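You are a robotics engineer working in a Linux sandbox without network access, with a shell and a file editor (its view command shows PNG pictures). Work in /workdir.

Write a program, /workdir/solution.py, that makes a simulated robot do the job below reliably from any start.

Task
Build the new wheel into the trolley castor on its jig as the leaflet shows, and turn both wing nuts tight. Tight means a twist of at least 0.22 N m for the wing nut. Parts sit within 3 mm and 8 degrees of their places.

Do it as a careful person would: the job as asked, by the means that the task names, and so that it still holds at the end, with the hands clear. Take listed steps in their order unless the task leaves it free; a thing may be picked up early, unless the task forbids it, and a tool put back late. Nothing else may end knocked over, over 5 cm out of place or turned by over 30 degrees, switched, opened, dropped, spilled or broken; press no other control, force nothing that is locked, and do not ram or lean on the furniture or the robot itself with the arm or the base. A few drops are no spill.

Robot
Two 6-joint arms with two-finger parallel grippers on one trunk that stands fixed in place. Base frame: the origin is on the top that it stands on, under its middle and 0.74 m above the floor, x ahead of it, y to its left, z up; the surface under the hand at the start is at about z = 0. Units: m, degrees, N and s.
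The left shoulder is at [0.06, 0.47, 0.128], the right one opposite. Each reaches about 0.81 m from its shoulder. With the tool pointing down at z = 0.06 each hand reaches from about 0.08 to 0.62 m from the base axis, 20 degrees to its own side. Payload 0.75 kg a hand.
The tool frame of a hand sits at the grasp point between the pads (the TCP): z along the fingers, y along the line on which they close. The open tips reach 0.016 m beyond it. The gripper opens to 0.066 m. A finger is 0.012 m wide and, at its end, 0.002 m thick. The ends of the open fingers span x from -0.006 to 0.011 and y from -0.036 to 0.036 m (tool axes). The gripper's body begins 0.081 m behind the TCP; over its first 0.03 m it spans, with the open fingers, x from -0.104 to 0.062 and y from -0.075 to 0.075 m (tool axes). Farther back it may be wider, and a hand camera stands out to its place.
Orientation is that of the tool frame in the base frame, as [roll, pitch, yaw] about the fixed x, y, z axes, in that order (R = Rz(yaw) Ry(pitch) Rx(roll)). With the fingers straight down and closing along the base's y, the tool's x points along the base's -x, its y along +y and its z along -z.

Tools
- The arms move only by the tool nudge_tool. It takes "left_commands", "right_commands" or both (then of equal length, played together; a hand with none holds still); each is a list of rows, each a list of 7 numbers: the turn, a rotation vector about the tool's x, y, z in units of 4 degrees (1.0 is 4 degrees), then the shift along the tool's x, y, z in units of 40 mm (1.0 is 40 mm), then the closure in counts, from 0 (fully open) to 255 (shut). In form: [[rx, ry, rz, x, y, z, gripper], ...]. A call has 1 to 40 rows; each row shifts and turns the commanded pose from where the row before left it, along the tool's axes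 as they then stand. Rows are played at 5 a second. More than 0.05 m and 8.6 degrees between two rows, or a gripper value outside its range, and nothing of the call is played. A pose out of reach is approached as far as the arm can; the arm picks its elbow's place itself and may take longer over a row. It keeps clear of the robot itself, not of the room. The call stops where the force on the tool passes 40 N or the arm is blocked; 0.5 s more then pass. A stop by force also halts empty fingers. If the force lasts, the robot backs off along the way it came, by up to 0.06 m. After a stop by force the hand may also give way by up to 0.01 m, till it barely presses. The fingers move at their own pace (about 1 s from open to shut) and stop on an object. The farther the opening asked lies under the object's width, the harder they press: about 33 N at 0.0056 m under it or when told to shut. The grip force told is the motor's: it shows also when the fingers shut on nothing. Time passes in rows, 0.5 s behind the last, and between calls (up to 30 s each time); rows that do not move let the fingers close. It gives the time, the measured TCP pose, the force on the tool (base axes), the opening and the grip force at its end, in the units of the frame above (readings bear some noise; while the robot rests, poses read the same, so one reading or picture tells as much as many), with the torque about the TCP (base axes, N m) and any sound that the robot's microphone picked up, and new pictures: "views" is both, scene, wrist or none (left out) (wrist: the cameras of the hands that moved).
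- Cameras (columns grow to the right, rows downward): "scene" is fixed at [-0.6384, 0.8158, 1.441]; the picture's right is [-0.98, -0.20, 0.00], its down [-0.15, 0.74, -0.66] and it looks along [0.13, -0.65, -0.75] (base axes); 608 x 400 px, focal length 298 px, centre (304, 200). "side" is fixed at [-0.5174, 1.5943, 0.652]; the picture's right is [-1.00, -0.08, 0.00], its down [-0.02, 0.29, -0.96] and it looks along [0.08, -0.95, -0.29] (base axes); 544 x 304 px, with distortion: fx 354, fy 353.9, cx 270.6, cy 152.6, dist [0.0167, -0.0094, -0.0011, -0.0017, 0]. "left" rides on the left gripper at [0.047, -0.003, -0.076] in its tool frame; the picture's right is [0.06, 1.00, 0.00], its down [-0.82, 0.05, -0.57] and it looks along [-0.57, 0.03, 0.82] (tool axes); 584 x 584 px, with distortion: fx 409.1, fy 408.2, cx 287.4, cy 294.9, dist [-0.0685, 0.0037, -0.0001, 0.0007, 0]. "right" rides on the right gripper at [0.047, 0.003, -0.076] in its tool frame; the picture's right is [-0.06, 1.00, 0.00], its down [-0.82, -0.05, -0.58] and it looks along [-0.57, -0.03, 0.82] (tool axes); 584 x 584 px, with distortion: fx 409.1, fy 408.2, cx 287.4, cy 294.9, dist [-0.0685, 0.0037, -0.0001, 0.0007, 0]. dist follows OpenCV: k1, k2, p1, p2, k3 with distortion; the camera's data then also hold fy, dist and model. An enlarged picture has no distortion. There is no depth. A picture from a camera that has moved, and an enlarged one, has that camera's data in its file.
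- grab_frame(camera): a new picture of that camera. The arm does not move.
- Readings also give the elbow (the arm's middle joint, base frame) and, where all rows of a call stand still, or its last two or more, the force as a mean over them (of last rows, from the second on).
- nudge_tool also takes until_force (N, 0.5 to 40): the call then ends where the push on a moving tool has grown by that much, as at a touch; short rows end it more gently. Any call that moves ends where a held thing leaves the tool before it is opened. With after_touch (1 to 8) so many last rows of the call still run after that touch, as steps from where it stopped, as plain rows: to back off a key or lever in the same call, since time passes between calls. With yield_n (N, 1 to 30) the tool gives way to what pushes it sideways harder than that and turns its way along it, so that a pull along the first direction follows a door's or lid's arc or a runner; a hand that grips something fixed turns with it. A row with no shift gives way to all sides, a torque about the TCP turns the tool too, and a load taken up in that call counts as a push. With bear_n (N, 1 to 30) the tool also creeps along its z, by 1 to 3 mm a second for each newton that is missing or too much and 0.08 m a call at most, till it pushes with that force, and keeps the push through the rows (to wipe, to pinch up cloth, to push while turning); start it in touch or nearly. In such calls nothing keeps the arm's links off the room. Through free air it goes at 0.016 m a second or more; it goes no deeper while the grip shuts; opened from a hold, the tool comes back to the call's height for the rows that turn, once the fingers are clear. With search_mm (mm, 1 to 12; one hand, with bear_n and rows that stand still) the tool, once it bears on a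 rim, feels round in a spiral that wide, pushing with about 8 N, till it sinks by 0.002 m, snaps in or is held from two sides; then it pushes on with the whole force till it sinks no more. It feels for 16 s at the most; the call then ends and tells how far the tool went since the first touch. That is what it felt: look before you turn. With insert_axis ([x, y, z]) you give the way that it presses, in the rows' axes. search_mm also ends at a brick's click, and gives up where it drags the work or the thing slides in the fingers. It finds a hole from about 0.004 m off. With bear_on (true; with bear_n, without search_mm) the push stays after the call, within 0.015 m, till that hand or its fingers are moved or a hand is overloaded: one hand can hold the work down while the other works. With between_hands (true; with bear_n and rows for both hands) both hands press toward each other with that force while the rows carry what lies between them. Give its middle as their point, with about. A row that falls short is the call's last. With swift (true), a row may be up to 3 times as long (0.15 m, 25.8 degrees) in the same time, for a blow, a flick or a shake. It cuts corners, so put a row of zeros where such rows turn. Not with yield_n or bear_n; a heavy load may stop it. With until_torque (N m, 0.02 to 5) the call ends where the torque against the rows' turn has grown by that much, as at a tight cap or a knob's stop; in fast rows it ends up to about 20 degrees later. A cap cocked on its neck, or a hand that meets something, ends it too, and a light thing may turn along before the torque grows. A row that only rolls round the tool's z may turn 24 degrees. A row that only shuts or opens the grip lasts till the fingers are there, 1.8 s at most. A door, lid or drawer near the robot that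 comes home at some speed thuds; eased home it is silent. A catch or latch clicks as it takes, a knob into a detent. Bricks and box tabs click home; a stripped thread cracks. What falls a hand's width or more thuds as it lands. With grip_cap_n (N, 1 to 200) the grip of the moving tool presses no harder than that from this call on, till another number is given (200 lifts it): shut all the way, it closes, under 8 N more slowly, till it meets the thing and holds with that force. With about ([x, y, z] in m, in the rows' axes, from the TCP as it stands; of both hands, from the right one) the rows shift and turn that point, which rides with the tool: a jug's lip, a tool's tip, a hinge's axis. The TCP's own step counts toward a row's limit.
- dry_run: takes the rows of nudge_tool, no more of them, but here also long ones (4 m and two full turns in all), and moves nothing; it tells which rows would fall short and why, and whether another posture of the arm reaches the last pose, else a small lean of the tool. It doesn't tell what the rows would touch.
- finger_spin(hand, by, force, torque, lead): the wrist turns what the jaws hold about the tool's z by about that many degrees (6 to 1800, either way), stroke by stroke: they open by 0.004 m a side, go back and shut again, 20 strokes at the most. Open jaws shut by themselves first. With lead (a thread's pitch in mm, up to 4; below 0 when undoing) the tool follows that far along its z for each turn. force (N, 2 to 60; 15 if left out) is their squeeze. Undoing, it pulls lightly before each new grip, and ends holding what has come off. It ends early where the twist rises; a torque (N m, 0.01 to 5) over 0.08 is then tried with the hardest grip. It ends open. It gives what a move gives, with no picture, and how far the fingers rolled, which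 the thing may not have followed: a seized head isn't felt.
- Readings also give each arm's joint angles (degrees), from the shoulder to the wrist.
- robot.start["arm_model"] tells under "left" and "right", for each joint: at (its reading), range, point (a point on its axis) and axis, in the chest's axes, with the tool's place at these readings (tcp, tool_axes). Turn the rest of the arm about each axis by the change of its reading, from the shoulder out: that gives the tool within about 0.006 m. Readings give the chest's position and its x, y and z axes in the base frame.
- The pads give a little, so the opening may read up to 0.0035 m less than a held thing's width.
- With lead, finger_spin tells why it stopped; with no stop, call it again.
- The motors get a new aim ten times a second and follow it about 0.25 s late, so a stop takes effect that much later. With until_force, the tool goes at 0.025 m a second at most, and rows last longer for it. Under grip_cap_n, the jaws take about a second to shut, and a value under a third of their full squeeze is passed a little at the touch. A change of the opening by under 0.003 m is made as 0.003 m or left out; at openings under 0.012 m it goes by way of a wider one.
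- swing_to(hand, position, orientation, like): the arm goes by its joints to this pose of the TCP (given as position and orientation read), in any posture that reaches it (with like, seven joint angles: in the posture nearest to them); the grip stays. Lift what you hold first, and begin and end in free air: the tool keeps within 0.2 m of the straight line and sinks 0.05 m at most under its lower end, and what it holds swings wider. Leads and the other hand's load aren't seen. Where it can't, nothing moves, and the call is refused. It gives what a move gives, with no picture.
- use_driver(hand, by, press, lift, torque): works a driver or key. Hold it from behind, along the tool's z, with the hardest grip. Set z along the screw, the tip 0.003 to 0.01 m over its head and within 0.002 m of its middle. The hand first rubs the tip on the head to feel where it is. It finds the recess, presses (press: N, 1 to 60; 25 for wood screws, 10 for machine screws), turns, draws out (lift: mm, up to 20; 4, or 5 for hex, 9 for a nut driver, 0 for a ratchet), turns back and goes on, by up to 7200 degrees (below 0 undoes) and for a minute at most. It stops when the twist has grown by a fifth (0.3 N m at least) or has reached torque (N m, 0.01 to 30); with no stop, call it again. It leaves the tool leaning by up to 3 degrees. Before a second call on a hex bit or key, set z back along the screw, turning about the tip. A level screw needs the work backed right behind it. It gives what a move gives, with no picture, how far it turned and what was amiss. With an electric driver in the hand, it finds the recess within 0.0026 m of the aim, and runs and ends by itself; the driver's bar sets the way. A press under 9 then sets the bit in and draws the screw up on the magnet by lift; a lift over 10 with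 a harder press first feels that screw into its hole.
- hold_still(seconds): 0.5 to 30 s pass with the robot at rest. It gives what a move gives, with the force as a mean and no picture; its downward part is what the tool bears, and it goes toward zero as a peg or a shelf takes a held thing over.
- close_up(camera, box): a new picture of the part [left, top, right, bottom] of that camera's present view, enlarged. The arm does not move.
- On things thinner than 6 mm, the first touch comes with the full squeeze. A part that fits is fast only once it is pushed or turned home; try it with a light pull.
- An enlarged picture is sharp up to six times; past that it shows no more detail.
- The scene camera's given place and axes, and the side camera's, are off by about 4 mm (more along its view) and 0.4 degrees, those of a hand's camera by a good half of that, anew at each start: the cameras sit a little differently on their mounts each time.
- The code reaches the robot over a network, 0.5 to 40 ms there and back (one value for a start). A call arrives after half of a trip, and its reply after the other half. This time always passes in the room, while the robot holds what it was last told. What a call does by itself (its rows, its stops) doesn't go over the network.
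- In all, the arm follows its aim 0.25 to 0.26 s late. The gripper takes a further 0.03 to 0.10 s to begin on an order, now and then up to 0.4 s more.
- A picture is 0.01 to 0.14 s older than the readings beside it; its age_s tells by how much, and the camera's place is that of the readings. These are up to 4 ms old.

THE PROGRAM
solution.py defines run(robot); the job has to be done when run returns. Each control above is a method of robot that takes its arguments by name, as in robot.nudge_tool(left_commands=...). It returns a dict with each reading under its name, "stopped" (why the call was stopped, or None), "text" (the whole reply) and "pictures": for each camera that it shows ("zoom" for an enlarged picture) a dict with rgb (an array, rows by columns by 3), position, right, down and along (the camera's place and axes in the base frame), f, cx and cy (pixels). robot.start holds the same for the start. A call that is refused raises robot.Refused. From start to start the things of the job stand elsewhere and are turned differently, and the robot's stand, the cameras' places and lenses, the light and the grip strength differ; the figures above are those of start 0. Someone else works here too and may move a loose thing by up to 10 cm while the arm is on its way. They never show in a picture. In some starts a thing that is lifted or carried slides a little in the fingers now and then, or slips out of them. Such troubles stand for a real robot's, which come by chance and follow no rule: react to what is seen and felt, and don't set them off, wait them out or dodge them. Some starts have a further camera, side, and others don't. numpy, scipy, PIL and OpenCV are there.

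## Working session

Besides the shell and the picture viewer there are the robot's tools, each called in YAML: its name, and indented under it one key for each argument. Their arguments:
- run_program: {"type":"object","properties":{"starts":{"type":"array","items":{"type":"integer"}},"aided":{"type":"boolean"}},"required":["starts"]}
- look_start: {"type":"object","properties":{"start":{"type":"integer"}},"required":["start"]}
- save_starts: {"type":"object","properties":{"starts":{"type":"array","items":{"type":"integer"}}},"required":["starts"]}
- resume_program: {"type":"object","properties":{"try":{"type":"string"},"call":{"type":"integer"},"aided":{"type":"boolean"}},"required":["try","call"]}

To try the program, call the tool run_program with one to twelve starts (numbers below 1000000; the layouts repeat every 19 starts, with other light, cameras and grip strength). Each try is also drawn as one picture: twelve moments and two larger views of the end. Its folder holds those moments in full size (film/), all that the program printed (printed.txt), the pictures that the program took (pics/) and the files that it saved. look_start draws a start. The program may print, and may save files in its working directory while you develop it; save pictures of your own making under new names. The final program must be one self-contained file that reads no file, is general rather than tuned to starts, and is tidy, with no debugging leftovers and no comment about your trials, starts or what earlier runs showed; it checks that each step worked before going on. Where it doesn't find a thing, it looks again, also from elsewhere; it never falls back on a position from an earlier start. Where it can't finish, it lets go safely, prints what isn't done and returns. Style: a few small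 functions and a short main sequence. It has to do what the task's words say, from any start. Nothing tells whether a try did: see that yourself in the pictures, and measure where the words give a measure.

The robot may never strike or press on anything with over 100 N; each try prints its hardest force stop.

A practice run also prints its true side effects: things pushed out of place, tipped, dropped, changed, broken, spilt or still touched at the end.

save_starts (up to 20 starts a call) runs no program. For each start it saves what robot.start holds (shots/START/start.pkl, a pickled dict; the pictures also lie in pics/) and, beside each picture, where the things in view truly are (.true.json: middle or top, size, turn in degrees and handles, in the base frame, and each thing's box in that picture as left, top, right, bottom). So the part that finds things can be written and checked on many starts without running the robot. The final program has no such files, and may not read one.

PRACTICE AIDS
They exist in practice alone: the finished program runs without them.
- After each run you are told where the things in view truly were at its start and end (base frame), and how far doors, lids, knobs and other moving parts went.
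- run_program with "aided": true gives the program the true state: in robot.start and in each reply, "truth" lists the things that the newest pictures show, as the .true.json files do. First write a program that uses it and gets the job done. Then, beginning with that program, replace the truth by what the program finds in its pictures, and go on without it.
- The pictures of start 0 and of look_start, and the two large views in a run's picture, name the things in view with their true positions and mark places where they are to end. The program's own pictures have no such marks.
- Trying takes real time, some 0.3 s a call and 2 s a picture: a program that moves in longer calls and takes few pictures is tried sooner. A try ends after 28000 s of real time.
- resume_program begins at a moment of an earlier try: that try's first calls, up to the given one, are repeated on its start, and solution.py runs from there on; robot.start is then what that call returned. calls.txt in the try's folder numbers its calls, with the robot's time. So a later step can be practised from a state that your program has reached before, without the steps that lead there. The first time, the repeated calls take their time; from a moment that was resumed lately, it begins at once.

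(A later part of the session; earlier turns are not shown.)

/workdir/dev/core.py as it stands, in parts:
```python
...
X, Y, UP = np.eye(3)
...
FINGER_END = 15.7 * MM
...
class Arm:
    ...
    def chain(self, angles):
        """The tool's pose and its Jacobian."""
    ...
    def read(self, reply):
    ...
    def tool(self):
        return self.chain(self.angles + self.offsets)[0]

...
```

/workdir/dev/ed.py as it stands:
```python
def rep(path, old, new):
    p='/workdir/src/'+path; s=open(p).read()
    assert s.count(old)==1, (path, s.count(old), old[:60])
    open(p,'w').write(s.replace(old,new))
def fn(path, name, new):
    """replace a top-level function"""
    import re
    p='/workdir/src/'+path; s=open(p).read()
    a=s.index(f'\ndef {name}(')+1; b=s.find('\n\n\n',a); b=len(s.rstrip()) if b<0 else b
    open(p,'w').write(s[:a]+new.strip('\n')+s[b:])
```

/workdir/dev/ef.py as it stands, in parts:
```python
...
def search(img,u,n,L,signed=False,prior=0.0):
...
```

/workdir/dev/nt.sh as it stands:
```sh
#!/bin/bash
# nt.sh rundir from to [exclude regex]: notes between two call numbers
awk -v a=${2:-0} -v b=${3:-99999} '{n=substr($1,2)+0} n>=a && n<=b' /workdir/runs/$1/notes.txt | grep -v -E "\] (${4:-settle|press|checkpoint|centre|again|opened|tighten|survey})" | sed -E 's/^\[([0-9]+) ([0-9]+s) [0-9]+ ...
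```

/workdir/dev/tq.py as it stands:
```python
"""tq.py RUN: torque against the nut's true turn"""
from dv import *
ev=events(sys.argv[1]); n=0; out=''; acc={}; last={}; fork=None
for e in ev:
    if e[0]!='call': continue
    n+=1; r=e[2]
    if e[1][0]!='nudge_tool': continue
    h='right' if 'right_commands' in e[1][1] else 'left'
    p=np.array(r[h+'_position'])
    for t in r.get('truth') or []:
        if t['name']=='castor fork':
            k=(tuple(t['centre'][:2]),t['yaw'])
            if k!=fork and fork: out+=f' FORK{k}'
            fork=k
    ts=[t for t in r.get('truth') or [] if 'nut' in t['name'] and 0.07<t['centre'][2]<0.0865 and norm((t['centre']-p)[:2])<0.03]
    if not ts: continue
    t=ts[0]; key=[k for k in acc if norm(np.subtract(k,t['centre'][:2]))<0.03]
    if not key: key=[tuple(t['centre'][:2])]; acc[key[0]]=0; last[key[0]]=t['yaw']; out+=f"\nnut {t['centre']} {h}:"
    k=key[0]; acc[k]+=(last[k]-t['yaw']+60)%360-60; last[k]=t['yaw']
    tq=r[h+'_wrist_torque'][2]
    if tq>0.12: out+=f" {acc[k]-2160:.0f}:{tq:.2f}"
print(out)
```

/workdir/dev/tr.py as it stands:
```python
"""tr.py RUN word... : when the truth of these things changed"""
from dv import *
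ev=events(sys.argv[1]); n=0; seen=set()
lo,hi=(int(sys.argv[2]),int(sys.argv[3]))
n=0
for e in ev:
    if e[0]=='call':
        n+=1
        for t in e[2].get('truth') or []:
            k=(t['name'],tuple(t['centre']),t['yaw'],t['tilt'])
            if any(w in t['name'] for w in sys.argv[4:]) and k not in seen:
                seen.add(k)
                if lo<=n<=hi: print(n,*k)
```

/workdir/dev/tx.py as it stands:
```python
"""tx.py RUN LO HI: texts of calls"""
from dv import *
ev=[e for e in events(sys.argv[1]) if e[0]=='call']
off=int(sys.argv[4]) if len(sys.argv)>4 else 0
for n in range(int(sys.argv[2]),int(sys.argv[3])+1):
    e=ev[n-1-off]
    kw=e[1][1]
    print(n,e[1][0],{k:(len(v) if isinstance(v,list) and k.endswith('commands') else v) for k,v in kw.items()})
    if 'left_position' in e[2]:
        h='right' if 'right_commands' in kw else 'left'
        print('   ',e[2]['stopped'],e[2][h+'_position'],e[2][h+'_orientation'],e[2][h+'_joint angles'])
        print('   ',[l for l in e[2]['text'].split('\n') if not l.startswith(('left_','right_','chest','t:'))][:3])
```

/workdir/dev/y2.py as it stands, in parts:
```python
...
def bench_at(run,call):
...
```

run_program:
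  starts: [47,29,36,37,30,31,23,21,20,22]
  aided: true

```text
start 47: the program ran to its end; ended at 1682 s after 1151 calls; force stops 0; side effects: none; picture: runs/024_start47/film.png
truly, at the start (base frame, m): castor fork middle [0.228, -0.007, 0.041], turned -86.0 degrees; thread guard middle [0.189, 0.271, 0.019], turned 95.0 degrees; thread guard middle [0.197, 0.182, 0.019], turned 95.0 degrees; ball bearing middle [0.288, 0.169, 0.02], turned 95.0 degrees; brass spacer middle [0.321, 0.229, 0.014], turned -168.0 degrees; new trolley wheel middle [0.309, -0.217, 0.027], turned 94.0 degrees; fork side plate middle [0.312, -0.337, 0.026], turned 4.0 degrees; flat washer middle [0.216, -0.183, 0.017], turned 94.0 degrees; flat washer middle [0.22, -0.238, 0.017], turned 94.0 degrees; wing nut middle [0.196, -0.267, 0.013], turned 152.0 degrees; castor leaflet middle [0.485, 0.01, 0.133], turned -89.0 degrees; hub parts board middle [0.238, 0.23, 0.01], turned -85.0 degrees; wheel board middle [0.283, -0.274, 0.01], turned -86.0 degrees
truly, at the end (base frame, m): castor fork middle [0.228, -0.007, 0.041], turned -86.0 degrees; thread guard middle [0.224, 0.053, 0.027], turned 6.0 degrees; thread guard middle [0.224, 0.053, 0.059], turned 55.0 degrees; new trolley wheel middle [0.224, 0.052, 0.043], turned 83.0 degrees; fork side plate middle [0.227, 0.02, 0.068], turned -86.0 degrees; flat washer middle [0.229, -0.018, 0.067], turned 98.0 degrees; flat washer middle [0.224, 0.053, 0.066], turned 115.0 degrees; wing nut middle [0.224, 0.053, 0.077], turned -176.0 degrees; wing nut middle [0.196, -0.267, 0.013], turned 152.0 degrees; wheel board middle [0.283, -0.274, 0.01], turned -86.0 degrees; hub parts board middle [0.238, 0.231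, 0.01], turned -85.0 degrees
Trying again: no wing nut was found
Trying again: no wing nut was found
Trying again: no wing nut was found
Trying again: no wing nut was found
Trying again: no wing nut was found
Trying again: no wing nut was found
Trying again: no wing nut was found
Trying again: no wing nut was found
Trying again: no wing nut was found
Trying again: no wing nut was found
Stopped: the wing nut could not be built in. Not built in: wing nut

start 29: the program ran to its end; ended at 294 s after 232 calls; force stops 4, the hardest at 51 N; side effects: none; picture: runs/024_start29/film.png
truly, at the start (base frame, m): castor fork middle [0.237, -0.085, 0.041], turned -177.0 degrees; thread guard middle [0.198, 0.283, 0.019], turned 97.0 degrees; thread guard middle [0.208, 0.193, 0.019], turned 97.0 degrees; ball bearing middle [0.3, 0.184, 0.02], turned 97.0 degrees; new trolley wheel middle [0.315, -0.216, 0.027], turned 94.0 degrees; fork side plate middle [0.319, -0.336, 0.026], turned 4.0 degrees; castor leaflet middle [0.502, 0.032, 0.133], turned -86.0 degrees; wheel board middle [0.289, -0.273, 0.01], turned -86.0 degrees; hub parts board middle [0.248, 0.243, 0.01], turned -83.0 degrees
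truly, at the end (base frame, m): castor fork middle [0.237, -0.085, 0.041], turned -177.0 degrees; thread guard middle [0.297, -0.081, 0.027], turned 103.0 degrees; thread guard middle [0.207, 0.194, 0.019], turned 96.0 degrees; ball bearing middle [0.297, -0.081, 0.069], turned -146.0 degrees; new trolley wheel middle [0.315, -0.216, 0.027], turned 94.0 degrees; fork side plate middle [0.319, -0.336, 0.026], turned 4.0 degrees; flat washer middle [0.223, -0.182, 0.017], turned 94.0 degrees; flat washer middle [0.226, -0.237, 0.017], turned 94.0 degrees; wing nut middle [0.172, -0.353, 0.007], turned -92.0 degrees; wing nut middle [0.128, -0.224, 0.01], turned -30.0 degrees; wheel board middle [0.289, -0.273, 0.01], turned -86.0 degrees; hub parts board middle [0.246, 0.243, 0.01], turned -84.0 degrees
Stopped: the bearing does not go down to its seat. Not built in: bearing, brass spacer, wheel, bearing, thread guard, side plate, washer, washer, wing nut, wing nut

start 36: the program ran to its end; ended at 1523 s after 1050 calls; force stops 1, the hardest at 44 N; side effects: none; picture: runs/024_start36/film.png
truly, at the start (base frame, m): castor fork middle [0.152, 0.046, 0.041], turned 83.0 degrees; thread guard middle [0.171, 0.324, 0.019], turned 91.0 degrees; thread guard middle [0.172, 0.234, 0.019], turned 91.0 degrees; ball bearing middle [0.262, 0.215, 0.02], turned 91.0 degrees; brass spacer middle [0.312, 0.294, 0.007], turned -92.0 degrees; new trolley wheel middle [0.256, -0.185, 0.027], turned 91.0 degrees; fork side plate middle [0.252, -0.305, 0.026], turned 1.0 degrees; castor leaflet middle [0.458, 0.022, 0.133], turned -89.0 degrees; hub parts board middle [0.216, 0.28, 0.01], turned -89.0 degrees; wheel board middle [0.227, -0.24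, 0.01], turned -89.0 degrees
truly, at the end (base frame, m): castor fork middle [0.152, 0.046, 0.041], turned 83.0 degrees; thread guard middle [0.144, -0.014, 0.059], turned 8.0 degrees; thread guard middle [0.145, -0.013, 0.027], turned 84.0 degrees; new trolley wheel middle [0.144, -0.014, 0.043], turned 68.0 degrees; fork side plate middle [0.148, 0.019, 0.069], turned 83.0 degrees; flat washer middle [0.154, 0.056, 0.067], turned 101.0 degrees; flat washer middle [0.144, -0.014, 0.066], turned 72.0 degrees; wing nut middle [0.153, 0.056, 0.078], turned -83.0 degrees; wing nut middle [0.144, -0.013, 0.077], turned 113.0 degrees; hub parts board middle [0.215, 0.281, 0.01], turned -89.0 degrees; wheel board middle [0.226, -0.24, 0.01], turned -89.0 degrees; wire basket middle [0.329, 0.476, -0.23], turned -89.0 degrees; castor leaflet middle [0.458, 0.022, 0.133], turned -89.0 degrees
Trying again: the right arm would meet the robot
Trying again: the right arm would meet the robot
Trying again: the wing nut did not come up in the fingers
Trying again: the right arm would meet the robot
Trying again: the wing nut did not come up in the fingers
Trying again: the wing nut did not come up in the fingers
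Trying again: the wing nut did not come up in the fingers
Trying again: the right arm would meet the robot
The castor is built and both wing nuts are tight.

start 37: the program ran to its end; ended at 1300 s after 1048 calls; force stops 1, the hardest at 44 N; side effects: none; picture: runs/024_start37/film.png
truly, at the start (base frame, m): castor fork middle [0.252, 0.021, 0.041], turned 29.0 degrees; thread guard middle [0.239, 0.327, 0.019], turned 96.0 degrees; thread guard middle [0.249, 0.238, 0.019], turned 96.0 degrees; ball bearing middle [0.327, 0.357, 0.02], turned 96.0 degrees; ball bearing middle [0.341, 0.227, 0.02], turned 96.0 degrees; brass spacer middle [0.321, 0.262, 0.014], turned 10.0 degrees; new trolley wheel middle [0.272, -0.192, 0.025], turned 8.0 degrees; fork side plate middle [0.295, -0.301, 0.026], turned -2.0 degrees; wheel board middle [0.272, -0.235, 0.01], turned -92.0 degrees; hub parts board middle [0.289, 0.287, 0.01], turned -84.0 degrees; castor leaflet middle [0.502, 0.022, 0.133], turned -92.0 degrees
truly, at the end (base frame, m): castor fork middle [0.251, 0.02, 0.041], turned 29.0 degrees; thread guard middle [0.199, -0.009, 0.059], turned -38.0 degrees; thread guard middle [0.199, -0.008, 0.027], turned -10.0 degrees; new trolley wheel middle [0.199, -0.008, 0.043], turned -6.0 degrees; fork side plate middle [0.228, 0.007, 0.069], turned 28.0 degrees; flat washer middle [0.26, 0.024, 0.067], turned 76.0 degrees; flat washer middle [0.199, -0.008, 0.066], turned 78.0 degrees; wing nut middle [0.26, 0.025, 0.078], turned 103.0 degrees; wing nut middle [0.199, -0.009, 0.077], turned -16.0 degrees; hub parts board middle [0.288, 0.288, 0.01], turned -84.0 degrees; wheel board middle [0.272, -0.235, 0.01], turned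 -92.0 degrees
Trying again: the right arm was stopped in row 2 (right hand): the held thing left the tool; the commanded pose is now the measured one
The castor is built and both wing nuts are tight.

start 30: the program ran to its end; ended at 1103 s after 805 calls; force stops 2, the hardest at 44 N; side effects: none; picture: runs/024_start30/film.png
truly, at the start (base frame, m): castor fork middle [0.212, 0.023, 0.041], turned 1.0 degrees; thread guard middle [0.201, 0.361, 0.019], turned 85.0 degrees; thread guard middle [0.193, 0.271, 0.019], turned 85.0 degrees; ball bearing middle [0.293, 0.372, 0.02], turned 85.0 degrees; ball bearing middle [0.28, 0.243, 0.02], turned 85.0 degrees; brass spacer middle [0.267, 0.341, 0.014], turned 120.0 degrees; new trolley wheel middle [0.218, -0.168, 0.026], turned 126.0 degrees; fork side plate middle [0.216, -0.274, 0.026], turned -5.0 degrees; wing nut middle [0.103, -0.13, 0.01], turned -102.0 degrees; wing nut middle [0.044, -0.242, 0.01], turned 108.0 degrees; castor leaflet middle [0.453, 0.058, 0.133], turned -94.0 degrees; wheel board middle [0.197, -0.207, 0.01], turned -95.0 degrees; hub parts board middle [0.242, 0.312, 0.01], turned -95.0 degrees
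truly, at the end (base frame, m): castor fork middle [0.212, 0.023, 0.041], turned 1.0 degrees; thread guard middle [0.152, 0.021, 0.059], turned 117.0 degrees; new trolley wheel middle [0.152, 0.021, 0.043], turned 82.0 degrees; fork side plate middle [0.185, 0.023, 0.069], turned 1.0 degrees; flat washer middle [0.222, 0.022, 0.067], turned 40.0 degrees; flat washer middle [0.152, 0.022, 0.066], turned -54.0 degrees; wing nut middle [0.222, 0.023, 0.078], turned -63.0 degrees; wing nut middle [0.152, 0.022, 0.077], turned 137.0 degrees; hub parts board middle [0.241, 0.312, 0.01], turned -95.0 degrees; wheel board middle [0.197, -0.207, 0.01], turned -95.0 degrees; castor leaflet middle [0.453, 0.058, 0.133], turned -94.0 degrees
Trying again: the wing nut is no longer where it was
The castor is built and both wing nuts are tight.

start 31: the program ran to its end; ended at 1445 s after 1002 calls; force stops 2, the hardest at 41 N; side effects: none; picture: runs/024_start31/film.png
truly, at the start (base frame, m): castor fork middle [0.238, 0.106, 0.041], turned -170.0 degrees; thread guard middle [0.252, 0.352, 0.019], turned 87.0 degrees; thread guard middle [0.248, 0.263, 0.019], turned 87.0 degrees; ball bearing middle [0.343, 0.368, 0.02], turned 87.0 degrees; ball bearing middle [0.337, 0.238, 0.02], turned 87.0 degrees; brass spacer middle [0.308, 0.387, 0.014], turned -10.0 degrees; new trolley wheel middle [0.293, -0.171, 0.026], turned -157.0 degrees; fork side plate middle [0.3, -0.286, 0.026], turned -2.0 degrees; flat washer middle [0.22, -0.123, 0.017], turned 88.0 degrees; flat washer middle [0.218, -0.178, 0.017], turned 88.0 degrees; wing nut middle [0.177, -0.24, 0.01], turned -114.0 degrees; hub parts board middle [0.295, 0.305, 0.01],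 turned -93.0 degrees; castor leaflet middle [0.51, 0.0, 0.133], turned -95.0 degrees; wheel board middle [0.277, -0.22, 0.01], turned -92.0 degrees
truly, at the end (base frame, m): castor fork middle [0.237, 0.109, 0.041], turned -169.0 degrees; thread guard middle [0.296, 0.12, 0.059], turned 111.0 degrees; thread guard middle [0.296, 0.12, 0.027], turned 104.0 degrees; new trolley wheel middle [0.297, 0.12, 0.043], turned -71.0 degrees; fork side plate middle [0.264, 0.114, 0.069], turned -170.0 degrees; flat washer middle [0.296, 0.12, 0.066], turned 63.0 degrees; flat washer middle [0.227, 0.107, 0.067], turned -40.0 degrees; wing nut middle [0.227, 0.107, 0.078], turned -21.0 degrees; wing nut middle [0.296, 0.12, 0.077], turned 41.0 degrees; hub parts board middle [0.294, 0.306, 0.01], turned -93.0 degrees; wheel board middle [0.277, -0.22, 0.01], turned -92.0 degrees
Trying again: the pin was not seen
Trying again: the pin was not seen
The castor is built and both wing nuts are tight.

start 23: the program ran to its end; ended at 1332 s after 912 calls; force stops 2, the hardest at 47 N; side effects: none; picture: runs/024_start23/film.png
truly, at the start (base frame, m): castor fork middle [0.241, 0.092, 0.041], turned -150.0 degrees; thread guard middle [0.211, 0.37, 0.019], turned 91.0 degrees; thread guard middle [0.214, 0.28, 0.019], turned 91.0 degrees; ball bearing middle [0.301, 0.392, 0.02], turned 91.0 degrees; ball bearing middle [0.304, 0.262, 0.02], turned 91.0 degrees; brass spacer middle [0.276, 0.315, 0.014], turned 69.0 degrees; new trolley wheel middle [0.303, -0.138, 0.027], turned 91.0 degrees; fork side plate middle [0.301, -0.258, 0.026], turned 1.0 degrees; flat washer middle [0.212, -0.1, 0.017], turned 91.0 degrees; flat washer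 middle [0.214, -0.155, 0.017], turned 91.0 degrees; wing nut middle [0.159, -0.118, 0.01], turned 7.0 degrees; wing nut middle [0.161, -0.195, 0.01], turned 9.0 degrees; castor leaflet middle [0.491, 0.173, 0.133], turned -86.0 degrees; wheel board middle [0.275, -0.193, 0.01], turned -89.0 degrees; hub parts board middle [0.257, 0.326, 0.01], turned -89.0 degrees
truly, at the end (base frame, m): castor fork middle [0.241, 0.092, 0.041], turned -150.0 degrees; thread guard middle [0.293, 0.123, 0.027], turned 147.0 degrees; thread guard middle [0.293, 0.122, 0.059], turned 150.0 degrees; new trolley wheel middle [0.293, 0.121, 0.043], turned -13.0 degrees; fork side plate middle [0.265, 0.106, 0.069], turned -151.0 degrees; flat washer middle [0.232, 0.088, 0.067], turned 157.0 degrees; flat washer middle [0.293, 0.122, 0.066], turned 60.0 degrees; wing nut middle [0.293, 0.122, 0.077], turned -150.0 degrees; wing nut middle [0.232, 0.087, 0.078], turned 162.0 degrees; hub parts board middle [0.256, 0.327, 0.01], turned -88.0 degrees; wheel board middle [0.275, -0.193, 0.01], turned -89.0 degrees; castor leaflet middle [0.491, 0.173, 0.133], turned -86.0 degrees
The castor is built and both wing nuts are tight.

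start 21: the program ran to its end; ended at 1222 s after 905 calls; force stops 0; side effects: none; picture: runs/024_start21/film.png
truly, at the start (base frame, m): castor fork middle [0.21, 0.028, 0.041], turned 77.0 degrees; thread guard middle [0.178, 0.308, 0.019], turned 96.0 degrees; thread guard middle [0.188, 0.219, 0.019], turned 96.0 degrees; ball bearing middle [0.266, 0.338, 0.02], turned 96.0 degrees; ball bearing middle [0.279, 0.208, 0.02], turned 96.0 degrees; new trolley wheel middle [0.31, -0.191, 0.027], turned 96.0 degrees; fork side plate middle [0.318, -0.311, 0.026], turned 6.0 degrees; wheel board middle [0.286, -0.248, 0.01], turned -84.0 degrees; castor leaflet middle [0.486, 0.029, 0.133], turned -86.0 degrees; hub parts board middle [0.228, 0.268, 0.01], turned -84.0 degrees
truly, at the end (base frame, m): castor fork middle [0.21, 0.028, 0.041], turned 77.0 degrees; thread guard middle [0.196, -0.03, 0.059], turned -10.0 degrees; thread guard middle [0.196, -0.03, 0.027], turned -9.0 degrees; new trolley wheel middle [0.196, -0.03, 0.043], turned 37.0 degrees; fork side plate middle [0.204, 0.002, 0.069], turned 77.0 degrees; flat washer middle [0.213, 0.038, 0.067], turned 111.0 degrees; flat washer middle [0.197, -0.03, 0.066], turned 113.0 degrees; wing nut middle [0.196, -0.03, 0.077], turned -14.0 degrees; wing nut middle [0.213, 0.038, 0.078], turned -35.0 degrees; hub parts board middle [0.226, 0.27, 0.01], turned -84.0 degrees; wheel board middle [0.286, -0.249, 0.01], turned -84.0 degrees
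Trying again: the wing nut did not come up in the fingers
Trying again: the right arm would meet the robot
The castor is built and both wing nuts are tight.

start 20: the program ran to its end; ended at 1132 s after 868 calls; force stops 0; side effects: none; picture: runs/024_start20/film.png
truly, at the start (base frame, m): castor fork middle [0.253, -0.038, 0.041], turned -153.0 degrees; thread guard middle [0.229, 0.251, 0.019], turned 92.0 degrees; thread guard middle [0.233, 0.161, 0.019], turned 92.0 degrees; ball bearing middle [0.324, 0.145, 0.02], turned 92.0 degrees; new trolley wheel middle [0.301, -0.245, 0.027], turned 89.0 degrees; fork side plate middle [0.295, -0.365, 0.026], turned -1.0 degrees; flat washer middle [0.212, -0.204, 0.017], turned 89.0 degrees; flat washer middle [0.211, -0.259, 0.017], turned 89.0 degrees; castor leaflet middle [0.502, -0.028, 0.133], turned -91.0 degrees; hub parts board middle [0.276, 0.208, 0.01], turned -88.0 degrees; wheel board middle [0.271, -0.3, 0.01], turned -91.0 degrees
truly, at the end (base frame, m): castor fork middle [0.259, -0.023, 0.041], turned -153.0 degrees; thread guard middle [0.312, 0.005, 0.027], turned -72.0 degrees; thread guard middle [0.313, 0.004, 0.059], turned -15.0 degrees; new trolley wheel middle [0.312, 0.004, 0.043], turned 41.0 degrees; fork side plate middle [0.283, -0.011, 0.069], turned -153.0 degrees; flat washer middle [0.25, -0.027, 0.067], turned 74.0 degrees; flat washer middle [0.313, 0.004, 0.066], turned 105.0 degrees; wing nut middle [0.25, -0.028, 0.078], turned -86.0 degrees; wing nut middle [0.312, 0.004, 0.077], turned 147.0 degrees; wheel board middle [0.27, -0.3, 0.01], turned -91.0 degrees; hub parts board middle [0.276, 0.208, 0.01], turned -88.0 degrees
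The castor is built and both wing nuts are tight.

start 22: the program ran to its end; ended at 1080 s after 820 calls; force stops 3, the hardest at 50 N; side effects: none; picture: runs/024_start22/film.png
truly, at the start (base frame, m): castor fork middle [0.275, 0.05, 0.041], turned 40.0 degrees; thread guard middle [0.239, 0.342, 0.019], turned 100.0 degrees; thread guard middle [0.255, 0.254, 0.019], turned 100.0 degrees; ball bearing middle [0.324, 0.378, 0.02], turned 100.0 degrees; ball bearing middle [0.347, 0.25, 0.02], turned 100.0 degrees; brass spacer middle [0.366, 0.366, 0.014], turned -78.0 degrees; new trolley wheel middle [0.305, -0.162, 0.027], turned 89.0 degrees; fork side plate middle [0.298, -0.282, 0.026], turned -1.0 degrees; flat washer middle [0.216, -0.121, 0.017], turned 89.0 degrees; flat washer middle [0.215, -0.176, 0.017], turned 89.0 degrees; wheel board middle [0.274, -0.217, 0.01], turned -91.0 degrees; hub parts board middle [0.291, 0.306, 0.01], turned -80.0 degrees; castor leaflet middle [0.504, 0.054, 0.133], turned -91.0 degrees
truly, at the end (base frame, m): castor fork middle [0.275, 0.05, 0.041], turned 40.0 degrees; thread guard middle [0.229, 0.012, 0.027], turned 18.0 degrees; thread guard middle [0.229, 0.012, 0.059], turned -10.0 degrees; new trolley wheel middle [0.228, 0.012, 0.043], turned 53.0 degrees; fork side plate middle [0.254, 0.033, 0.069], turned 39.0 degrees; flat washer middle [0.283, 0.056, 0.067], turned -163.0 degrees; flat washer middle [0.229, 0.012, 0.066], turned 96.0 degrees; wing nut middle [0.229, 0.012, 0.077], turned 160.0 degrees; wing nut middle [0.283, 0.057, 0.078], turned -21.0 degrees; hub parts board middle [0.291, 0.307, 0.01], turned -80.0 degrees; wheel board middle [0.275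, -0.217, 0.01], turned -91.0 degrees; shelf divider middle [0.257, 0.297, -0.214], turned -91.0 degrees; small bathroom cleaner bottle middle [0.275, 0.498, -0.229], turned 179.0 degrees
The castor is built and both wing nuts are tight.
```

```bash
cd /workdir; for s in 36 37 30 31 23 21 20 22; do echo -n "== $s"; python3 dev/tq.py 24:$s | python3 -c "
import sys
for l in sys.stdin:
    if ':' not in l: print(l.strip()); continue
    h,r=l.split(':',1); w=r.replace(', ',',').split()
    k=max(1,len(w)//8); print(h[-6:],*[x for i,x in enumerate(w) if i%k==0 or i>len(w)-4 or 'FORK' in x])"; done | cut -c1-420; dev/nt.sh 024_start29 76 240 'checkpoint|survey|again|opened|settle' | head -70
```

```text
== 36
 right -15:0.22 -14:0.25 -12:0.25 -10:0.29 -8:0.31 -6:0.29 -4:0.33 -2:0.33 0:0.36 0:0.58 0:0.74
 right -3:0.14 4:0.22 11:0.21 19:0.32 26:0.46 33:0.49 38:0.54 42:0.60 44:0.68 45:0.65 46:0.71
== 37FORK((0.253, 0.023), 28.0) FORK((0.251, 0.02), 29.0)
 right -21:0.17 -18:0.17 -15:0.26 -11:0.30 -9:0.37 -5:0.38 -1:0.32 0:0.49 0:0.65 0:0.76
 right -9:0.15 4:0.27 11:0.25 18:0.35 25:0.38 32:0.51 38:0.43 41:0.57 44:0.66 45:0.69 46:0.72
== 30
 right -18:0.16 -16:0.16 -15:0.21 -13:0.25 -11:0.27 -9:0.28 -8:0.32 -6:0.33 -4:0.30 -2:0.32 0:0.41 0:0.64 0:0.81
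 right -10:0.16 -2:0.18 6:0.31 14:0.32 21:0.32 29:0.42 35:0.50 40:0.58 44:0.63 48:0.68 48:0.67 49:0.72
== 31FORK((0.237, 0.109), -169.0) FORK((0.237, 0.108), -169.0) FORK((0.237, 0.109), -169.0)
] left -16:0.21 -14:0.23 -12:0.24 -10:0.27 -9:0.29 -7:0.28 -5:0.33 -3:0.32 -1:0.34 0:0.51 0:0.58 0:0.72
] left -7:0.14 1:0.15 8:0.25 16:0.30 23:0.39 30:0.48 36:0.55 39:0.56 42:0.60 46:0.63 47:0.66 47:0.72
== 23
] left -15:0.15 -14:0.20 -12:0.25 -10:0.28 -8:0.30 -6:0.29 -5:0.33 -3:0.29 -1:0.33 0:0.46 0:0.80
] left 0:0.14 8:0.19 16:0.27 22:0.39 30:0.42 37:0.44 41:0.64 45:0.65 47:0.70 48:0.70 48:0.75
== 21
 right -10:0.19 -10:0.31 -8:0.31 -6:0.37 -4:0.41 -2:0.37 0:0.36 1:0.54 1:0.67 1:0.87
] left -10:0.13 -1:0.15 9:0.25 18:0.32 27:0.45 37:0.55 42:0.55 46:0.65 50:0.61 50:0.70 51:0.74
== 20FORK((0.253, -0.037), -153.0)
 right -19:0.14 -18:0.20 -16:0.23 -14:0.22 -12:0.24 -11:0.28 -9:0.31 -7:0.30 -5:0.37 -3:0.34 -1:0.33 0:0.48 0:0.69 0:0.89
 right FORK((0.256,-0.03),-154.0) FORK((0.26,-0.02),-154.0) FORK((0.259,-0.023),-153.0) 364:0.17 374:0.26 383:0.28 392:0.40 400:0.50 404:0.56 409:0.60 411:0.64 412:0.69 413:0.71
== 22
 right -21:0.14 -19:0.17 -17:0.18 -15:0.23 -14:0.21 -12:0.32 -10:0.28 -9:0.30 -7:0.35 -6:0.37 -4:0.29 -2:0.36 0:0.40 0:0.66 0:0.72
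] left 3:0.17 8:0.25 14:0.30 19:0.37 25:0.37 30:0.51 35:0.47 39:0.57 41:0.58 44:0.59 45:0.66 46:0.71
77 free guard n007 at=[337.8,-65.5,99.4] tilt=0.3 sup=0.67/85
77 held shift=[0.81,0.22,-0.54,-0.0,-0.01,0.08] support=0.67
77 tip n008 shift=[0.75,-0.0,-0.0] at=[307.9,-84.6,82.0] tilt=0.0 sup=1.00/37
94 placed guard n009 high=-0.92 at=[307.6,-84.4,23.1] tilt=1.2 sup=0.79/89
94 ===== bearing 
99 inspect bearing n010 at=[295.5,189.3,15.6] tilt=3.8 sup=1.00/80
99 grip arm=left ready=False lean=0.0
99 spot at=[132.0,32.0,0.0] room=63.93
103 free bearing n011 at=[297.5,187.3,16.7] tilt=3.8 sup=1.00/80
109 gripped opening=20.7 force=33.1
127 inspect bearing n012 at=[138.7,22.1,-1.8] tilt=0.4 sup=1.00/80
127 grip arm=right ready=True lean=0.0
132 free bearing n013 at=[139.1,21.6,-1.2] tilt=0.0 sup=1.00/80
138 gripped opening=20.1 force=32.9
143 free bearing n014 at=[322.8,-73.2,96.7] tilt=0.3 sup=1.00/68
143 held shift=[0.2,0.16,2.82,-0.0,0.0,-0.03] support=1.0
143 tip n015 shift=[-0.24,-0.03,0.0] at=[307.7,-84.7,82.0] tilt=0.0 sup=0.86/32
161 placed bearing n016 high=49.56 at=[308.2,-83.6,79.6] tilt=1.0 sup=1.00/68
167 press left=48.64 miss=[0.64,0.7,-0.0,-0.06,0.07,-0.05] force=[0.7,-0.1,8.8]
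168 press left=47.55 miss=[0.55,0.8,-0.01,-0.12,0.16,-0.07] force=[-4.7,-6.3,19.9]
169 press left=45.62 miss=[0.36,0.71,-0.0,-0.15,0.02,0.03] force=[-6.1,-10.4,24.2]
170 press left=38.7 miss=[0.4,0.6,0.0,0.12,-0.05,-0.0] force=[-6.2,-12.2,22.7]
171 press left=34.78 miss=[0.42,0.59,0.01,0.25,-0.09,-0.02] force=[-8.2,-13.8,34.6]
172 STOPPED why=stopped in row 2 (right hand): the force on the tool passed its limit at 51 N (the readings are from after the stop); t
172 press left=34.8 miss=[0.43,0.58,0.0,0.06,0.02,-0.03] force=[-0.6,-0.6,0.8]
175 placed bearing n017 high=34.41 at=[308.0,-83.8,64.4] tilt=1.3 sup=1.00/59
183 press left=34.9 miss=[0.24,-0.6,-0.01,-0.26,0.17,-0.11] force=[-0.8,-3.1,13.9]
184 press left=34.92 miss=[0.35,-0.61,-0.02,-0.46,0.29,-0.02] force=[-2.1,-3.0,21.0]
185 press left=34.91 miss=[0.35,-0.6,-0.02,-0.54,0.23,-0.02] force=[-6.0,-8.3,28.7]
186 press left=34.91 miss=[0.25,-0.6,-0.02,-0.54,0.23,-0.02] force=[-6.7,-11.5,36.6]
191 placed bearing n018 high=34.13 at=[308.5,-83.9,64.1] tilt=1.3 sup=1.00/59
197 press left=34.65 miss=[0.4,1.02,-0.01,-0.09,0.28,-0.22] force=[-1.8,-2.8,12.2]
198 press left=34.55 miss=[0.4,1.02,-0.01,-0.09,0.28,-0.12] force=[-4.9,-7.5,24.4]
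199 press left=34.64 miss=[0.3,1.15,-0.01,-0.34,0.12,-0.02] force=[-9.9,-16.5,28.7]
200 STOPPED why=stopped in row 2 (right hand): the force on the tool passed its limit at 47 N (the readings are from after the stop); t
200 press left=34.62 miss=[0.3,1.07,-0.01,-0.37,-0.02,0.08] force=[0.8,-0.3,1.8]
203 placed bearing n019 high=34.42 at=[308.2,-83.7,64.4] tilt=1.8 sup=1.00/60
211 press left=34.84 miss=[0.15,-1.11,-0.03,-0.52,0.38,-0.01] force=[-0.8,-3.1,14.4]
212 press left=34.75 miss=[0.15,-1.12,-0.03,-0.57,0.46,-0.11] force=[-6.5,-8.2,18.0]
213 press left=34.75 miss=[0.15,-1.12,-0.03,-0.57,0.46,-0.11] force=[-5.6,-8.6,26.6]
214 press left=34.83 miss=[0.05,-1.1,-0.02,-0.59,0.32,-0.11] force=[-10.5,-14.8,31.7]
215 STOPPED why=stopped in row 2 (right hand): the force on the tool passed its limit at 40 N (the readings are from after the stop); t
215 press left=34.72 miss=[0.05,-1.08,-0.02,-0.62,0.18,-0.0] force=[0.1,-0.3,1.6]
218 placed bearing n020 high=34.14 at=[308.2,-83.8,64.1] tilt=2.5 sup=1.00/59
227 press left=34.78 miss=[0.08,0.38,0.01,-0.08,-0.29,0.33] force=[-4.3,-8.4,15.3]
228 press left=34.84 miss=[0.11,0.33,-0.01,-0.48,0.15,0.1] force=[-7.7,-12.1,28.3]
229 STOPPED why=stopped in row 2 (right hand): the force on the tool passed its limit at 43 N (the readings are from after the stop); t
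229 press left=34.77 miss=[0.12,0.3,-0.02,-0.51,0.37,-0.1] force=[-0.4,0.2,2.9]
```

```bash
cd /workdir && cat > dev/y3.py <<'EOF'
from y2 import *
run,h,a,b_=sys.argv[1],sys.argv[2],int(sys.argv[3]),int(sys.argv[4])
b,calls=bench_at(run,a); arm=[x for x in b.arms if x.name==h][0]
for n in range(a,b_+1):
    e=calls[n-1]
    if 'left_position' not in e[2]: continue
    arm.read(e[2]); T,J=arm.chain(arm.angles); tau=J.T@np.r_[arm.force,arm.torque]
    if abs(arm.force[2])>6: print(n,'z%.1f'%(arm.tool(FINGER_END*UP)[2]*1e3),'F',arm.force,'tau',tau.round(2),'q',np.degrees(arm.angles).round(2)[1:5])
EOF
python3 dev/y3.py 24:29 right 166 200; for r in runs/02[34]_*; do echo -n "$r: "; grep -E '\] (press|=====)' $r/notes.txt | python3 -c "
import sys,re
o=''
for l in sys.stdin:
    if '=====' in l:
        if 'bearing' in l: o+=' |'
    else: o+=' %.0f:%.0f'%(float(re.search('left=(\S+)',l).group(1)),eval(re.search('force=(.*)',l).group(1))[2])
print(o)"; done | cut -c6-260; cat runs/024_*/calls.txt | grep -i -E 'crack|thud|click' | head
```

```text
167 z85.7 F [ 0.7 -0.1  8.8] tau [-0.29 -3.77 -2.4  -0.04  0.16  0.01] q [21.25 84.92  2.77 73.89]
168 z84.6 F [-4.7 -6.3 19.9] tau [ 0.28 -8.39 -3.1   0.22  1.97  0.03] q [21.24 85.14  2.73 73.58]
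169 z82.7 F [ -6.1 -10.4  24.2] tau [ -0.12 -10.14  -3.05  -0.01   2.87  -0.02] q [21.41 85.26  2.87 73.35]
170 z75.7 F [ -6.2 -12.2  22.7] tau [-0.52 -9.34 -2.05 -0.06  3.2  -0.02] q [22.   85.71  2.78 72.57]
171 z71.8 F [ -8.2 -13.8  34.6] tau [ -0.15 -14.33  -4.4    0.03   3.95   0.  ] q [22.32 85.98  2.73 72.11]
183 z72.0 F [-0.8 -3.1 13.9] tau [-0.43 -5.98 -2.85 -0.09  0.82 -0.  ] q [22.44 85.76  2.55 72.07]
184 z72.0 F [-2.1 -3.  21. ] tau [ 0.13 -8.96 -4.48  0.04  1.16 -0.02] q [22.29 86.01  2.56 71.75]
185 z72.0 F [-6.  -8.3 28.7] tau [  0.36 -12.16  -4.71   0.18   2.51  -0.03] q [22.26 86.05  2.66 71.69]
186 z72.0 F [ -6.7 -11.5  36.6] tau [ -0.2  -15.51  -5.94   0.1    3.23   0.04] q [22.27 86.04  2.66 71.69]
197 z71.7 F [-1.8 -2.8 12.2] tau [ 0.07 -5.29 -2.4  -0.05  0.75 -0.05] q [21.82 86.8   2.54 71.12]
198 z71.6 F [-4.9 -7.5 24.4] tau [  0.15 -10.21  -3.84   0.08   2.24  -0.06] q [21.83 86.82  2.54 71.09]
199 z71.7 F [ -9.9 -16.5  28.7] tau [ -0.15 -11.9   -2.19  -0.08   4.13  -0.02] q [21.74 86.95  2.83 70.93]
023_start0:  | 40:11 37:15 34:18 23:13 14:15 10:14 -1:16 -1:22 | 29:7 29:19 28:20 27:23 20:24 15:28 16:6 15:9 15:20 15:22 15:25 15:30 15:6 16:17 15:18 15:23 7:21 3:24 -0:28 -1:27 1:5 1:15
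023_start10:  | 46:17 44:20 38:21 35:23 35:31 35:2 35:17 35:22 35:29 16:16 12:16 4:16 -0:20 -0:22 | 27:18 27:26 25:26 16:24 7:27 0:26 -0:35 -0:2 -0:8 -0:13
023_start6:  | 47:13 46:21 42:25 35:26 28:25 20:25 13:26 6:24 0:30 0:5 | 28:16 25:20 18:21 12:20 4:20 0:31 0:5 0:9 0:16
023_start9:  | 49:11 45:18 38:18 35:27 27:-3 26:10 23:15 15:13 9:14 2:14 0:18 0:23 | 29:16 28:21 25:21 18:20 16:32 6:21 0:24 -0:33
024_start20:  | 46:6 45:11 39:15 36:15 35:20 22:15 22:13 10:15 4:16 -1:19 -1:19 | 26:7 26:14 19:16 16:22 16:25 16:27 16:36 16:4 16:8 15:14 10:15 5:18 -1:20 -1:17 -0:8 -0:10
024_start21:  | 48:12 46:20 41:20 35:20 35:31 19:18 18:15 10:14 5:17 -0:21 -0:19 | 29:10 29:19 29:22 28:29 28:29 6:18 6:17 -0:25 -0:31 20:2 13:2 5:3 -0:5 -0:11 3:18 3:23 3:23 3:28 3:36 -0:7 -1:13 -0:8 -0:15
024_start22:  | 39:13 38:17 35:18 35:30 19:15 18:12 10:16 5:16 -0:16 -0:20 | 24:8 22:17 16:3 16:11 16:19 16:29 16:30 16:2 15:14 11:13 5:14 -0:19 -0:24 21:2 10:0 2:2 -0:14 -0:16 -1:11 -1:10 -1:2
024_start23:  | 48:12 47:22 45:25 39:27 33:28 24:27 23:0 25:7 24:18 22:25 16:22 10:25 3:23 -0:32 -1:39 | 25:17 21:18 16:22 16:28 16:2 16:17 12:19 6:18 0:23 -0:24 0:9 0:15
024_start29:  | 49:9 48:20 46:24 39:23 35:35 35:1 35:14 35:21 35:29 35:37 35:12 35:24 35:29 35:2 35:14 35:18 35:27 35:32 35:2 35:15 35:28 35:3
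024_start30:  | 48:11 46:20 44:22 38:23 34:27 25:-4 24:16 23:23 17:22 10:23 3:24 -0:32 -1:37 | 29:15 28:20 24:21 20:24 15:27 5:-3 5:16 5:20 3:26 -0:32 -0:31 21:3 13:3 4:2 -0:9 -0:11 -1:2 -1:9
024_start31:  | 41:15 40:20 35:20 35:29 18:16 11:17 5:18 0:22 0:24 | 29:12 28:18 24:19 16:20 16:38 16:14 16:29 9:21 1:20 0:30 0:38 0:16 0:20
024_start36:  | 47:14 44:18 40:18 34:17 34:27 20:17 14:17 10:17 2:16 -1:20 -1:28 | 19:16 17:18 15:23 15:27 2:-4 1:16 -0:19 -1:17 -1:21
024_start37:  | 50:12 45:13 45:20 45:22 45:31 45:7 46:11 46:18 46:18 46:32 46:30 46:33 45:14 45:25 45:27 45:37 46:2 37:3 29:2 21:3 14:3 4:2 -5:5 46:16 46:20 39:18 35:24 35:33 35:13 34:17 29:19 23:18 17:17 12:19 8:21 0:20 -0:23 -1:24 | 30:14 29:18 25:19 19
024_start47:  | 46:17 42:18 36:17 30:19 22:18 12:16 4:18 -0:25 -0:27 | 27:16 23:16 17:19 9:17 3:18 -0:26 -0:24<string>:7: SyntaxWarning: invalid escape sequence '\S'
<string>:7: SyntaxWarning: invalid escape sequence '\S'
<string>:7: SyntaxWarning: invalid escape sequence '\S'
<string>:7: SyntaxWarning: invalid escape sequence '\S'
<string>:7: SyntaxWarning: invalid escape sequence '\S'
<string>:7: SyntaxWarning: invalid escape sequence '\S'
<string>:7: SyntaxWarning: invalid escape sequence '\S'
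<string>:7: SyntaxWarning: invalid escape sequence '\S'
<string>:7: SyntaxWarning: invalid escape sequence '\S'
<string>:7: SyntaxWarning: invalid escape sequence '\S'
<string>:7: SyntaxWarning: invalid escape sequence '\S'
<string>:7: SyntaxWarning: invalid escape sequence '\S'
<string>:7: SyntaxWarning: invalid escape sequence '\S'
<string>:7: SyntaxWarning: invalid escape sequence '\S'
```

```bash
cd /workdir && dev/nt.sh 024_start37 100 215 'checkpoint|survey|again|opened|settle' | cut -c1-110 | head -48; python3 dev/tr.py 24:37 115 215 bearing | awk '{printf "%s | ", $0} END{print ""}' | sed 's/ball bearing//g; s/, /,/g' | cut -c1-900
```

```text
114 placed bearing n011 high=49.07 at=[203.7,-9.6,79.1] tilt=0.4 sup=1.00/68
122 press left=49.63 miss=[-0.1,1.78,-0.0,0.41,0.29,-0.06] force=[-0.4,0.4,11.5]
123 press left=45.49 miss=[0.88,1.28,-0.03,0.78,-0.04,0.17] force=[-2.1,5.8,13.1]
124 press left=45.28 miss=[0.78,1.27,-0.03,0.71,0.03,0.17] force=[-1.7,1.8,19.9]
125 press left=45.17 miss=[0.78,1.27,-0.02,0.64,0.09,0.18] force=[-4.9,10.3,21.8]
126 press left=45.13 miss=[0.89,1.33,-0.01,0.61,0.37,-0.11] force=[-3.2,7.6,31.0]
127 STOPPED why=stopped in row 2 (left hand): the force on the tool passed its limit at 44 N (the readings are
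127 press left=45.25 miss=[0.68,1.14,-0.02,0.76,0.23,-0.02] force=[0.1,2.3,6.9]
130 placed bearing n012 high=47.24 at=[202.7,-8.6,77.2] tilt=6.6 sup=0.64/42
138 press left=45.74 miss=[0.14,1.91,-0.04,0.58,-0.4,0.1] force=[-0.4,5.1,11.3]
139 press left=45.74 miss=[0.42,1.6,-0.03,1.19,0.38,-0.02] force=[0.3,-3.2,18.2]
140 press left=45.75 miss=[0.44,1.73,-0.02,0.77,0.23,0.0] force=[-1.0,7.6,17.7]
141 press left=45.65 miss=[0.33,1.92,-0.02,0.92,0.24,0.09] force=[-0.7,2.1,31.7]
142 press left=45.65 miss=[0.53,1.82,-0.02,0.92,0.24,0.19] force=[-1.6,4.2,30.1]
143 press left=45.66 miss=[0.63,1.83,-0.02,0.85,0.17,0.1] force=[-3.3,7.7,33.3]
148 placed bearing n013 high=47.68 at=[202.9,-8.8,77.7] tilt=7.3 sup=0.64/42
151 press left=45.09 miss=[-0.48,0.14,0.01,-0.07,0.06,0.04] force=[-0.7,2.8,13.7]
152 press left=44.88 miss=[-0.49,0.11,-0.01,0.43,0.14,0.03] force=[0.0,3.0,25.3]
153 press left=44.88 miss=[-0.6,0.21,-0.02,0.57,0.14,0.02] force=[-2.1,6.3,27.4]
154 press left=44.88 miss=[-0.61,0.3,-0.02,0.79,0.22,0.21] force=[-0.9,6.4,37.1]
156 placed bearing n014 high=47.28 at=[202.8,-8.6,77.3] tilt=5.2 sup=0.55/37
159 STOPPED why=stopped in row 1 (left hand): the held thing left the tool; the commanded pose is now the meas
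164 press left=45.99 miss=[0.58,1.14,-0.0,0.0,-0.07,-0.16] force=[0.3,-1.9,2.5]
165 press left=36.6 miss=[0.5,-0.13,-0.0,0.0,-0.05,-0.16] force=[0.3,-1.3,2.9]
166 press left=28.63 miss=[-0.01,-0.47,-0.0,-0.07,-0.11,-0.23] force=[0.2,-1.8,2.5]
167 press left=21.25 miss=[-0.25,0.5,-0.0,-0.05,-0.09,0.21] force=[0.5,-1.5,2.6]
168 press left=13.64 miss=[0.34,0.22,0.02,-0.21,0.2,0.16] force=[-0.3,-1.1,2.7]
169 press left=4.12 miss=[1.12,0.02,0.02,-0.56,-0.14,0.17] force=[0.4,-1.3,2.0]
170 press left=-5.26 miss=[0.2,-1.55,0.02,-0.42,-0.11,0.08] force=[0.6,-0.9,4.9]
174 jig shift=[-1.21,0.8,0.04,0.51,0.26,0.09] at=[255.1,20.1,0.0] tilt=0.6 sup=0.88/173
179 placed bearing n015 high=-0.41 at=[203.1,-10.9,29.6] tilt=0.5 sup=0.35/22
185 inspect bearing n017 at=[133.1,-40.6,-1.4] tilt=0.1 sup=1.00/80
185 grip arm=right ready=True lean=0.0
189 free bearing n018 at=[133.3,-41.1,-1.3] tilt=0.0 sup=1.00/80
197 gripped opening=20.7 force=33.1
202 free bearing n019 at=[217.9,4.5,98.7] tilt=0.3 sup=1.00/68
202 held shift=[-0.43,-0.38,-0.21,0.0,-0.0,0.0] support=1.0
202 tip n020 shift=[-0.92,0.69,-0.0] at=[202.8,-9.0,82.0] tilt=0.0 sup=0.95/35
123  (0.199,-0.008,0.08) 115.0 20 | 124  (0.199,-0.008,0.08) 115.0 21 | 150  (0.199,-0.008,0.08) 115.0 11 | 151  (0.199,-0.008,0.08) 114.0 17 | 154  (0.199,-0.008,0.08) 115.0 17 | 157  (0.202,-0.005,0.089) 115.0 16 | 158  (0.192,-0.019,0.111) 114.0 20 | 159  (0.195,-0.017,0.117) -4.0 122 | 160  (0.196,-0.012,0.113) -1.0 121 | 161  (0.196,-0.012,0.109) -1.0 121 | 163  (0.197,-0.012,0.107) 0.0 121 | 164  (0.196,-0.013,0.1) 0.0 121 | 165  (0.194,-0.014,0.09) 2.0 118 | 166  (0.135,-0.022,0.011) -35.0 89 | 167  (0.128,-0.041,0.004) 39.0 0 | 197  (0.127,-0.042,0.004) 40.0 0 | 198  (0.127,-0.046,0.025) 40.0 1 | 199  (0.128,-0.048,0.123) 40.0 0 | 200  (0.213,0.002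,0.125) 69.0 0 | 201  (0.214,0.004,0.103) 69.0 1 | 203  (0.199,-0.009,0.095) 70.0 1 | 204  (0.199,-0.009,0.093) 69.0 2 | 206  (0.198,-0.009,0.091) 69.0 2 | 207  (0.198,-0.01,0.089) 69.0 1 | 208  (0.198,-0.009,0.087) 69.0 1 | 209  (0.199
```

```bash
cd /workdir && dev/nt.sh 024_start37 96 122 'checkpoint|survey|again' | cut -c1-110; python3 - <<'EOF'
import glob,re,numpy as np
# first press miss for each press, and counts of settle calls
ms=[]
for f in glob.glob('/workdir/runs/02[34]_*/notes.txt'):
    prev=''
    for l in open(f):
        if '] press' in l and '] settle' in prev:
            m=eval(re.search(r'miss=(\[.*?\])',l).group(1)); p=eval(re.search(r'miss=(\[.*?\])',prev).group(1)); ms.append((np.hypot(*m[:2]),np.hypot(*p[:2])))
        prev=l
print(np.sort(np.array(ms),0).T.round(1))
EOF
```

```text
96 settle miss=[0.7,-0.79,-15.14,0.39,-0.19,0.02] force=[-1.8,5.6,-0.3]
97 settle miss=[0.7,-0.79,-15.14,0.39,-0.19,0.02] force=[-1.7,3.9,-0.2]
98 settle miss=[0.43,0.7,-14.95,0.74,-0.12,0.01] force=[0.3,-0.1,0.9]
99 settle miss=[0.43,0.7,-14.95,0.74,-0.12,0.01] force=[-0.4,3.2,-0.4]
100 settle miss=[-1.26,0.14,-15.0,0.67,0.24,0.03] force=[-0.5,1.6,-0.1]
101 settle miss=[0.07,-0.99,-13.54,0.47,-0.11,0.1] force=[1.7,-5.0,0.9]
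102 settle miss=[0.02,-0.14,-13.44,0.68,-0.04,0.1] force=[0.1,-0.4,0.3]
103 settle miss=[0.27,-0.94,-11.84,0.32,-0.11,0.09] force=[-1.3,6.9,-0.5]
104 settle miss=[0.39,-0.9,-10.95,0.11,-0.18,0.09] force=[-2.4,9.5,0.4]
105 settle miss=[0.39,-0.9,-10.95,0.11,-0.18,0.09] force=[-1.0,5.6,4.9]
106 settle miss=[0.16,-0.06,-10.06,0.25,-0.18,0.09] force=[-2.2,7.9,5.9]
107 settle miss=[0.25,0.24,-9.36,0.25,-0.18,0.08] force=[-3.8,10.0,7.3]
108 settle miss=[0.25,0.24,-9.36,0.25,-0.18,0.08] force=[-2.7,6.7,9.0]
109 settle miss=[0.25,0.24,-9.36,0.25,-0.18,0.08] force=[-4.0,9.5,11.4]
110 settle miss=[0.35,0.34,-9.26,0.25,-0.18,0.08] force=[-4.3,9.5,13.4]
111 opened force=[0.3,0.5,1.0] z=87.69
114 placed bearing n011 high=49.07 at=[203.7,-9.6,79.1] tilt=0.4 sup=1.00/68
115 settle miss=[-0.18,0.15,-9.05,0.71,0.14,0.02] force=[3.1,-10.6,0.3]
116 settle miss=[0.0,-0.27,-5.94,0.78,0.22,0.08] force=[0.7,0.9,1.0]
117 settle miss=[1.03,-0.36,-3.75,0.42,0.15,0.07] force=[-2.3,3.8,-0.2]
118 settle miss=[0.84,-0.08,-1.66,0.35,0.08,0.06] force=[-1.1,2.6,1.4]
119 settle miss=[0.82,0.31,-0.67,0.35,0.08,0.05] force=[-0.2,1.3,0.8]
120 settle miss=[-0.4,-0.99,2.07,-0.29,0.29,0.15] force=[-1.1,3.1,1.1]
121 settle miss=[0.1,0.53,2.43,0.13,0.15,-0.06] force=[0.2,0.2,1.1]
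122 press left=49.63 miss=[-0.1,1.78,-0.0,0.41,0.29,-0.06] force=[-0.4,0.4,11.5]
[[0.  0.1 0.2 0.2 0.2 0.2 0.2 0.2 0.2 0.3 0.3 0.3 0.4 0.4 0.4 0.4 0.4 0.4
  0.4 0.5 0.5 0.5 0.5 0.5 0.5 0.5 0.6 0.6 0.6 0.6 0.6 0.6 0.6 0.6 0.7 0.7
  0.7 0.7 0.7 0.8 0.8 0.9 0.9 0.9 0.9 0.9 1.  1.  1.  1.  1.1 1.1 1.2 1.2
  1.3 1.3 1.3 1.4 1.4 1.4 1.8 1.8 1.8 1.8 1.9 2.1 2.7]
 [0.  0.2 0.2 0.2 0.2 0.2 0.2 0.3 0.3 0.3 0.3 0.3 0.3 0.3 0.3 0.3 0.3 0.4
  0.4 0.4 0.4 0.4 0.4 0.4 0.4 0.4 0.4 0.4 0.5 0.5 0.5 0.5 0.5 0.5 0.5 0.5
  0.5 0.5 0.5 0.5 0.5 0.5 0.5 0.6 0.6 0.6 0.6 0.6 0.6 0.6 0.6 0.6 0.6 0.7
  0.7 0.7 0.8 0.8 0.9 1.  1.  1.  1.2 1.2 1.5 1.7 1.8]]
```

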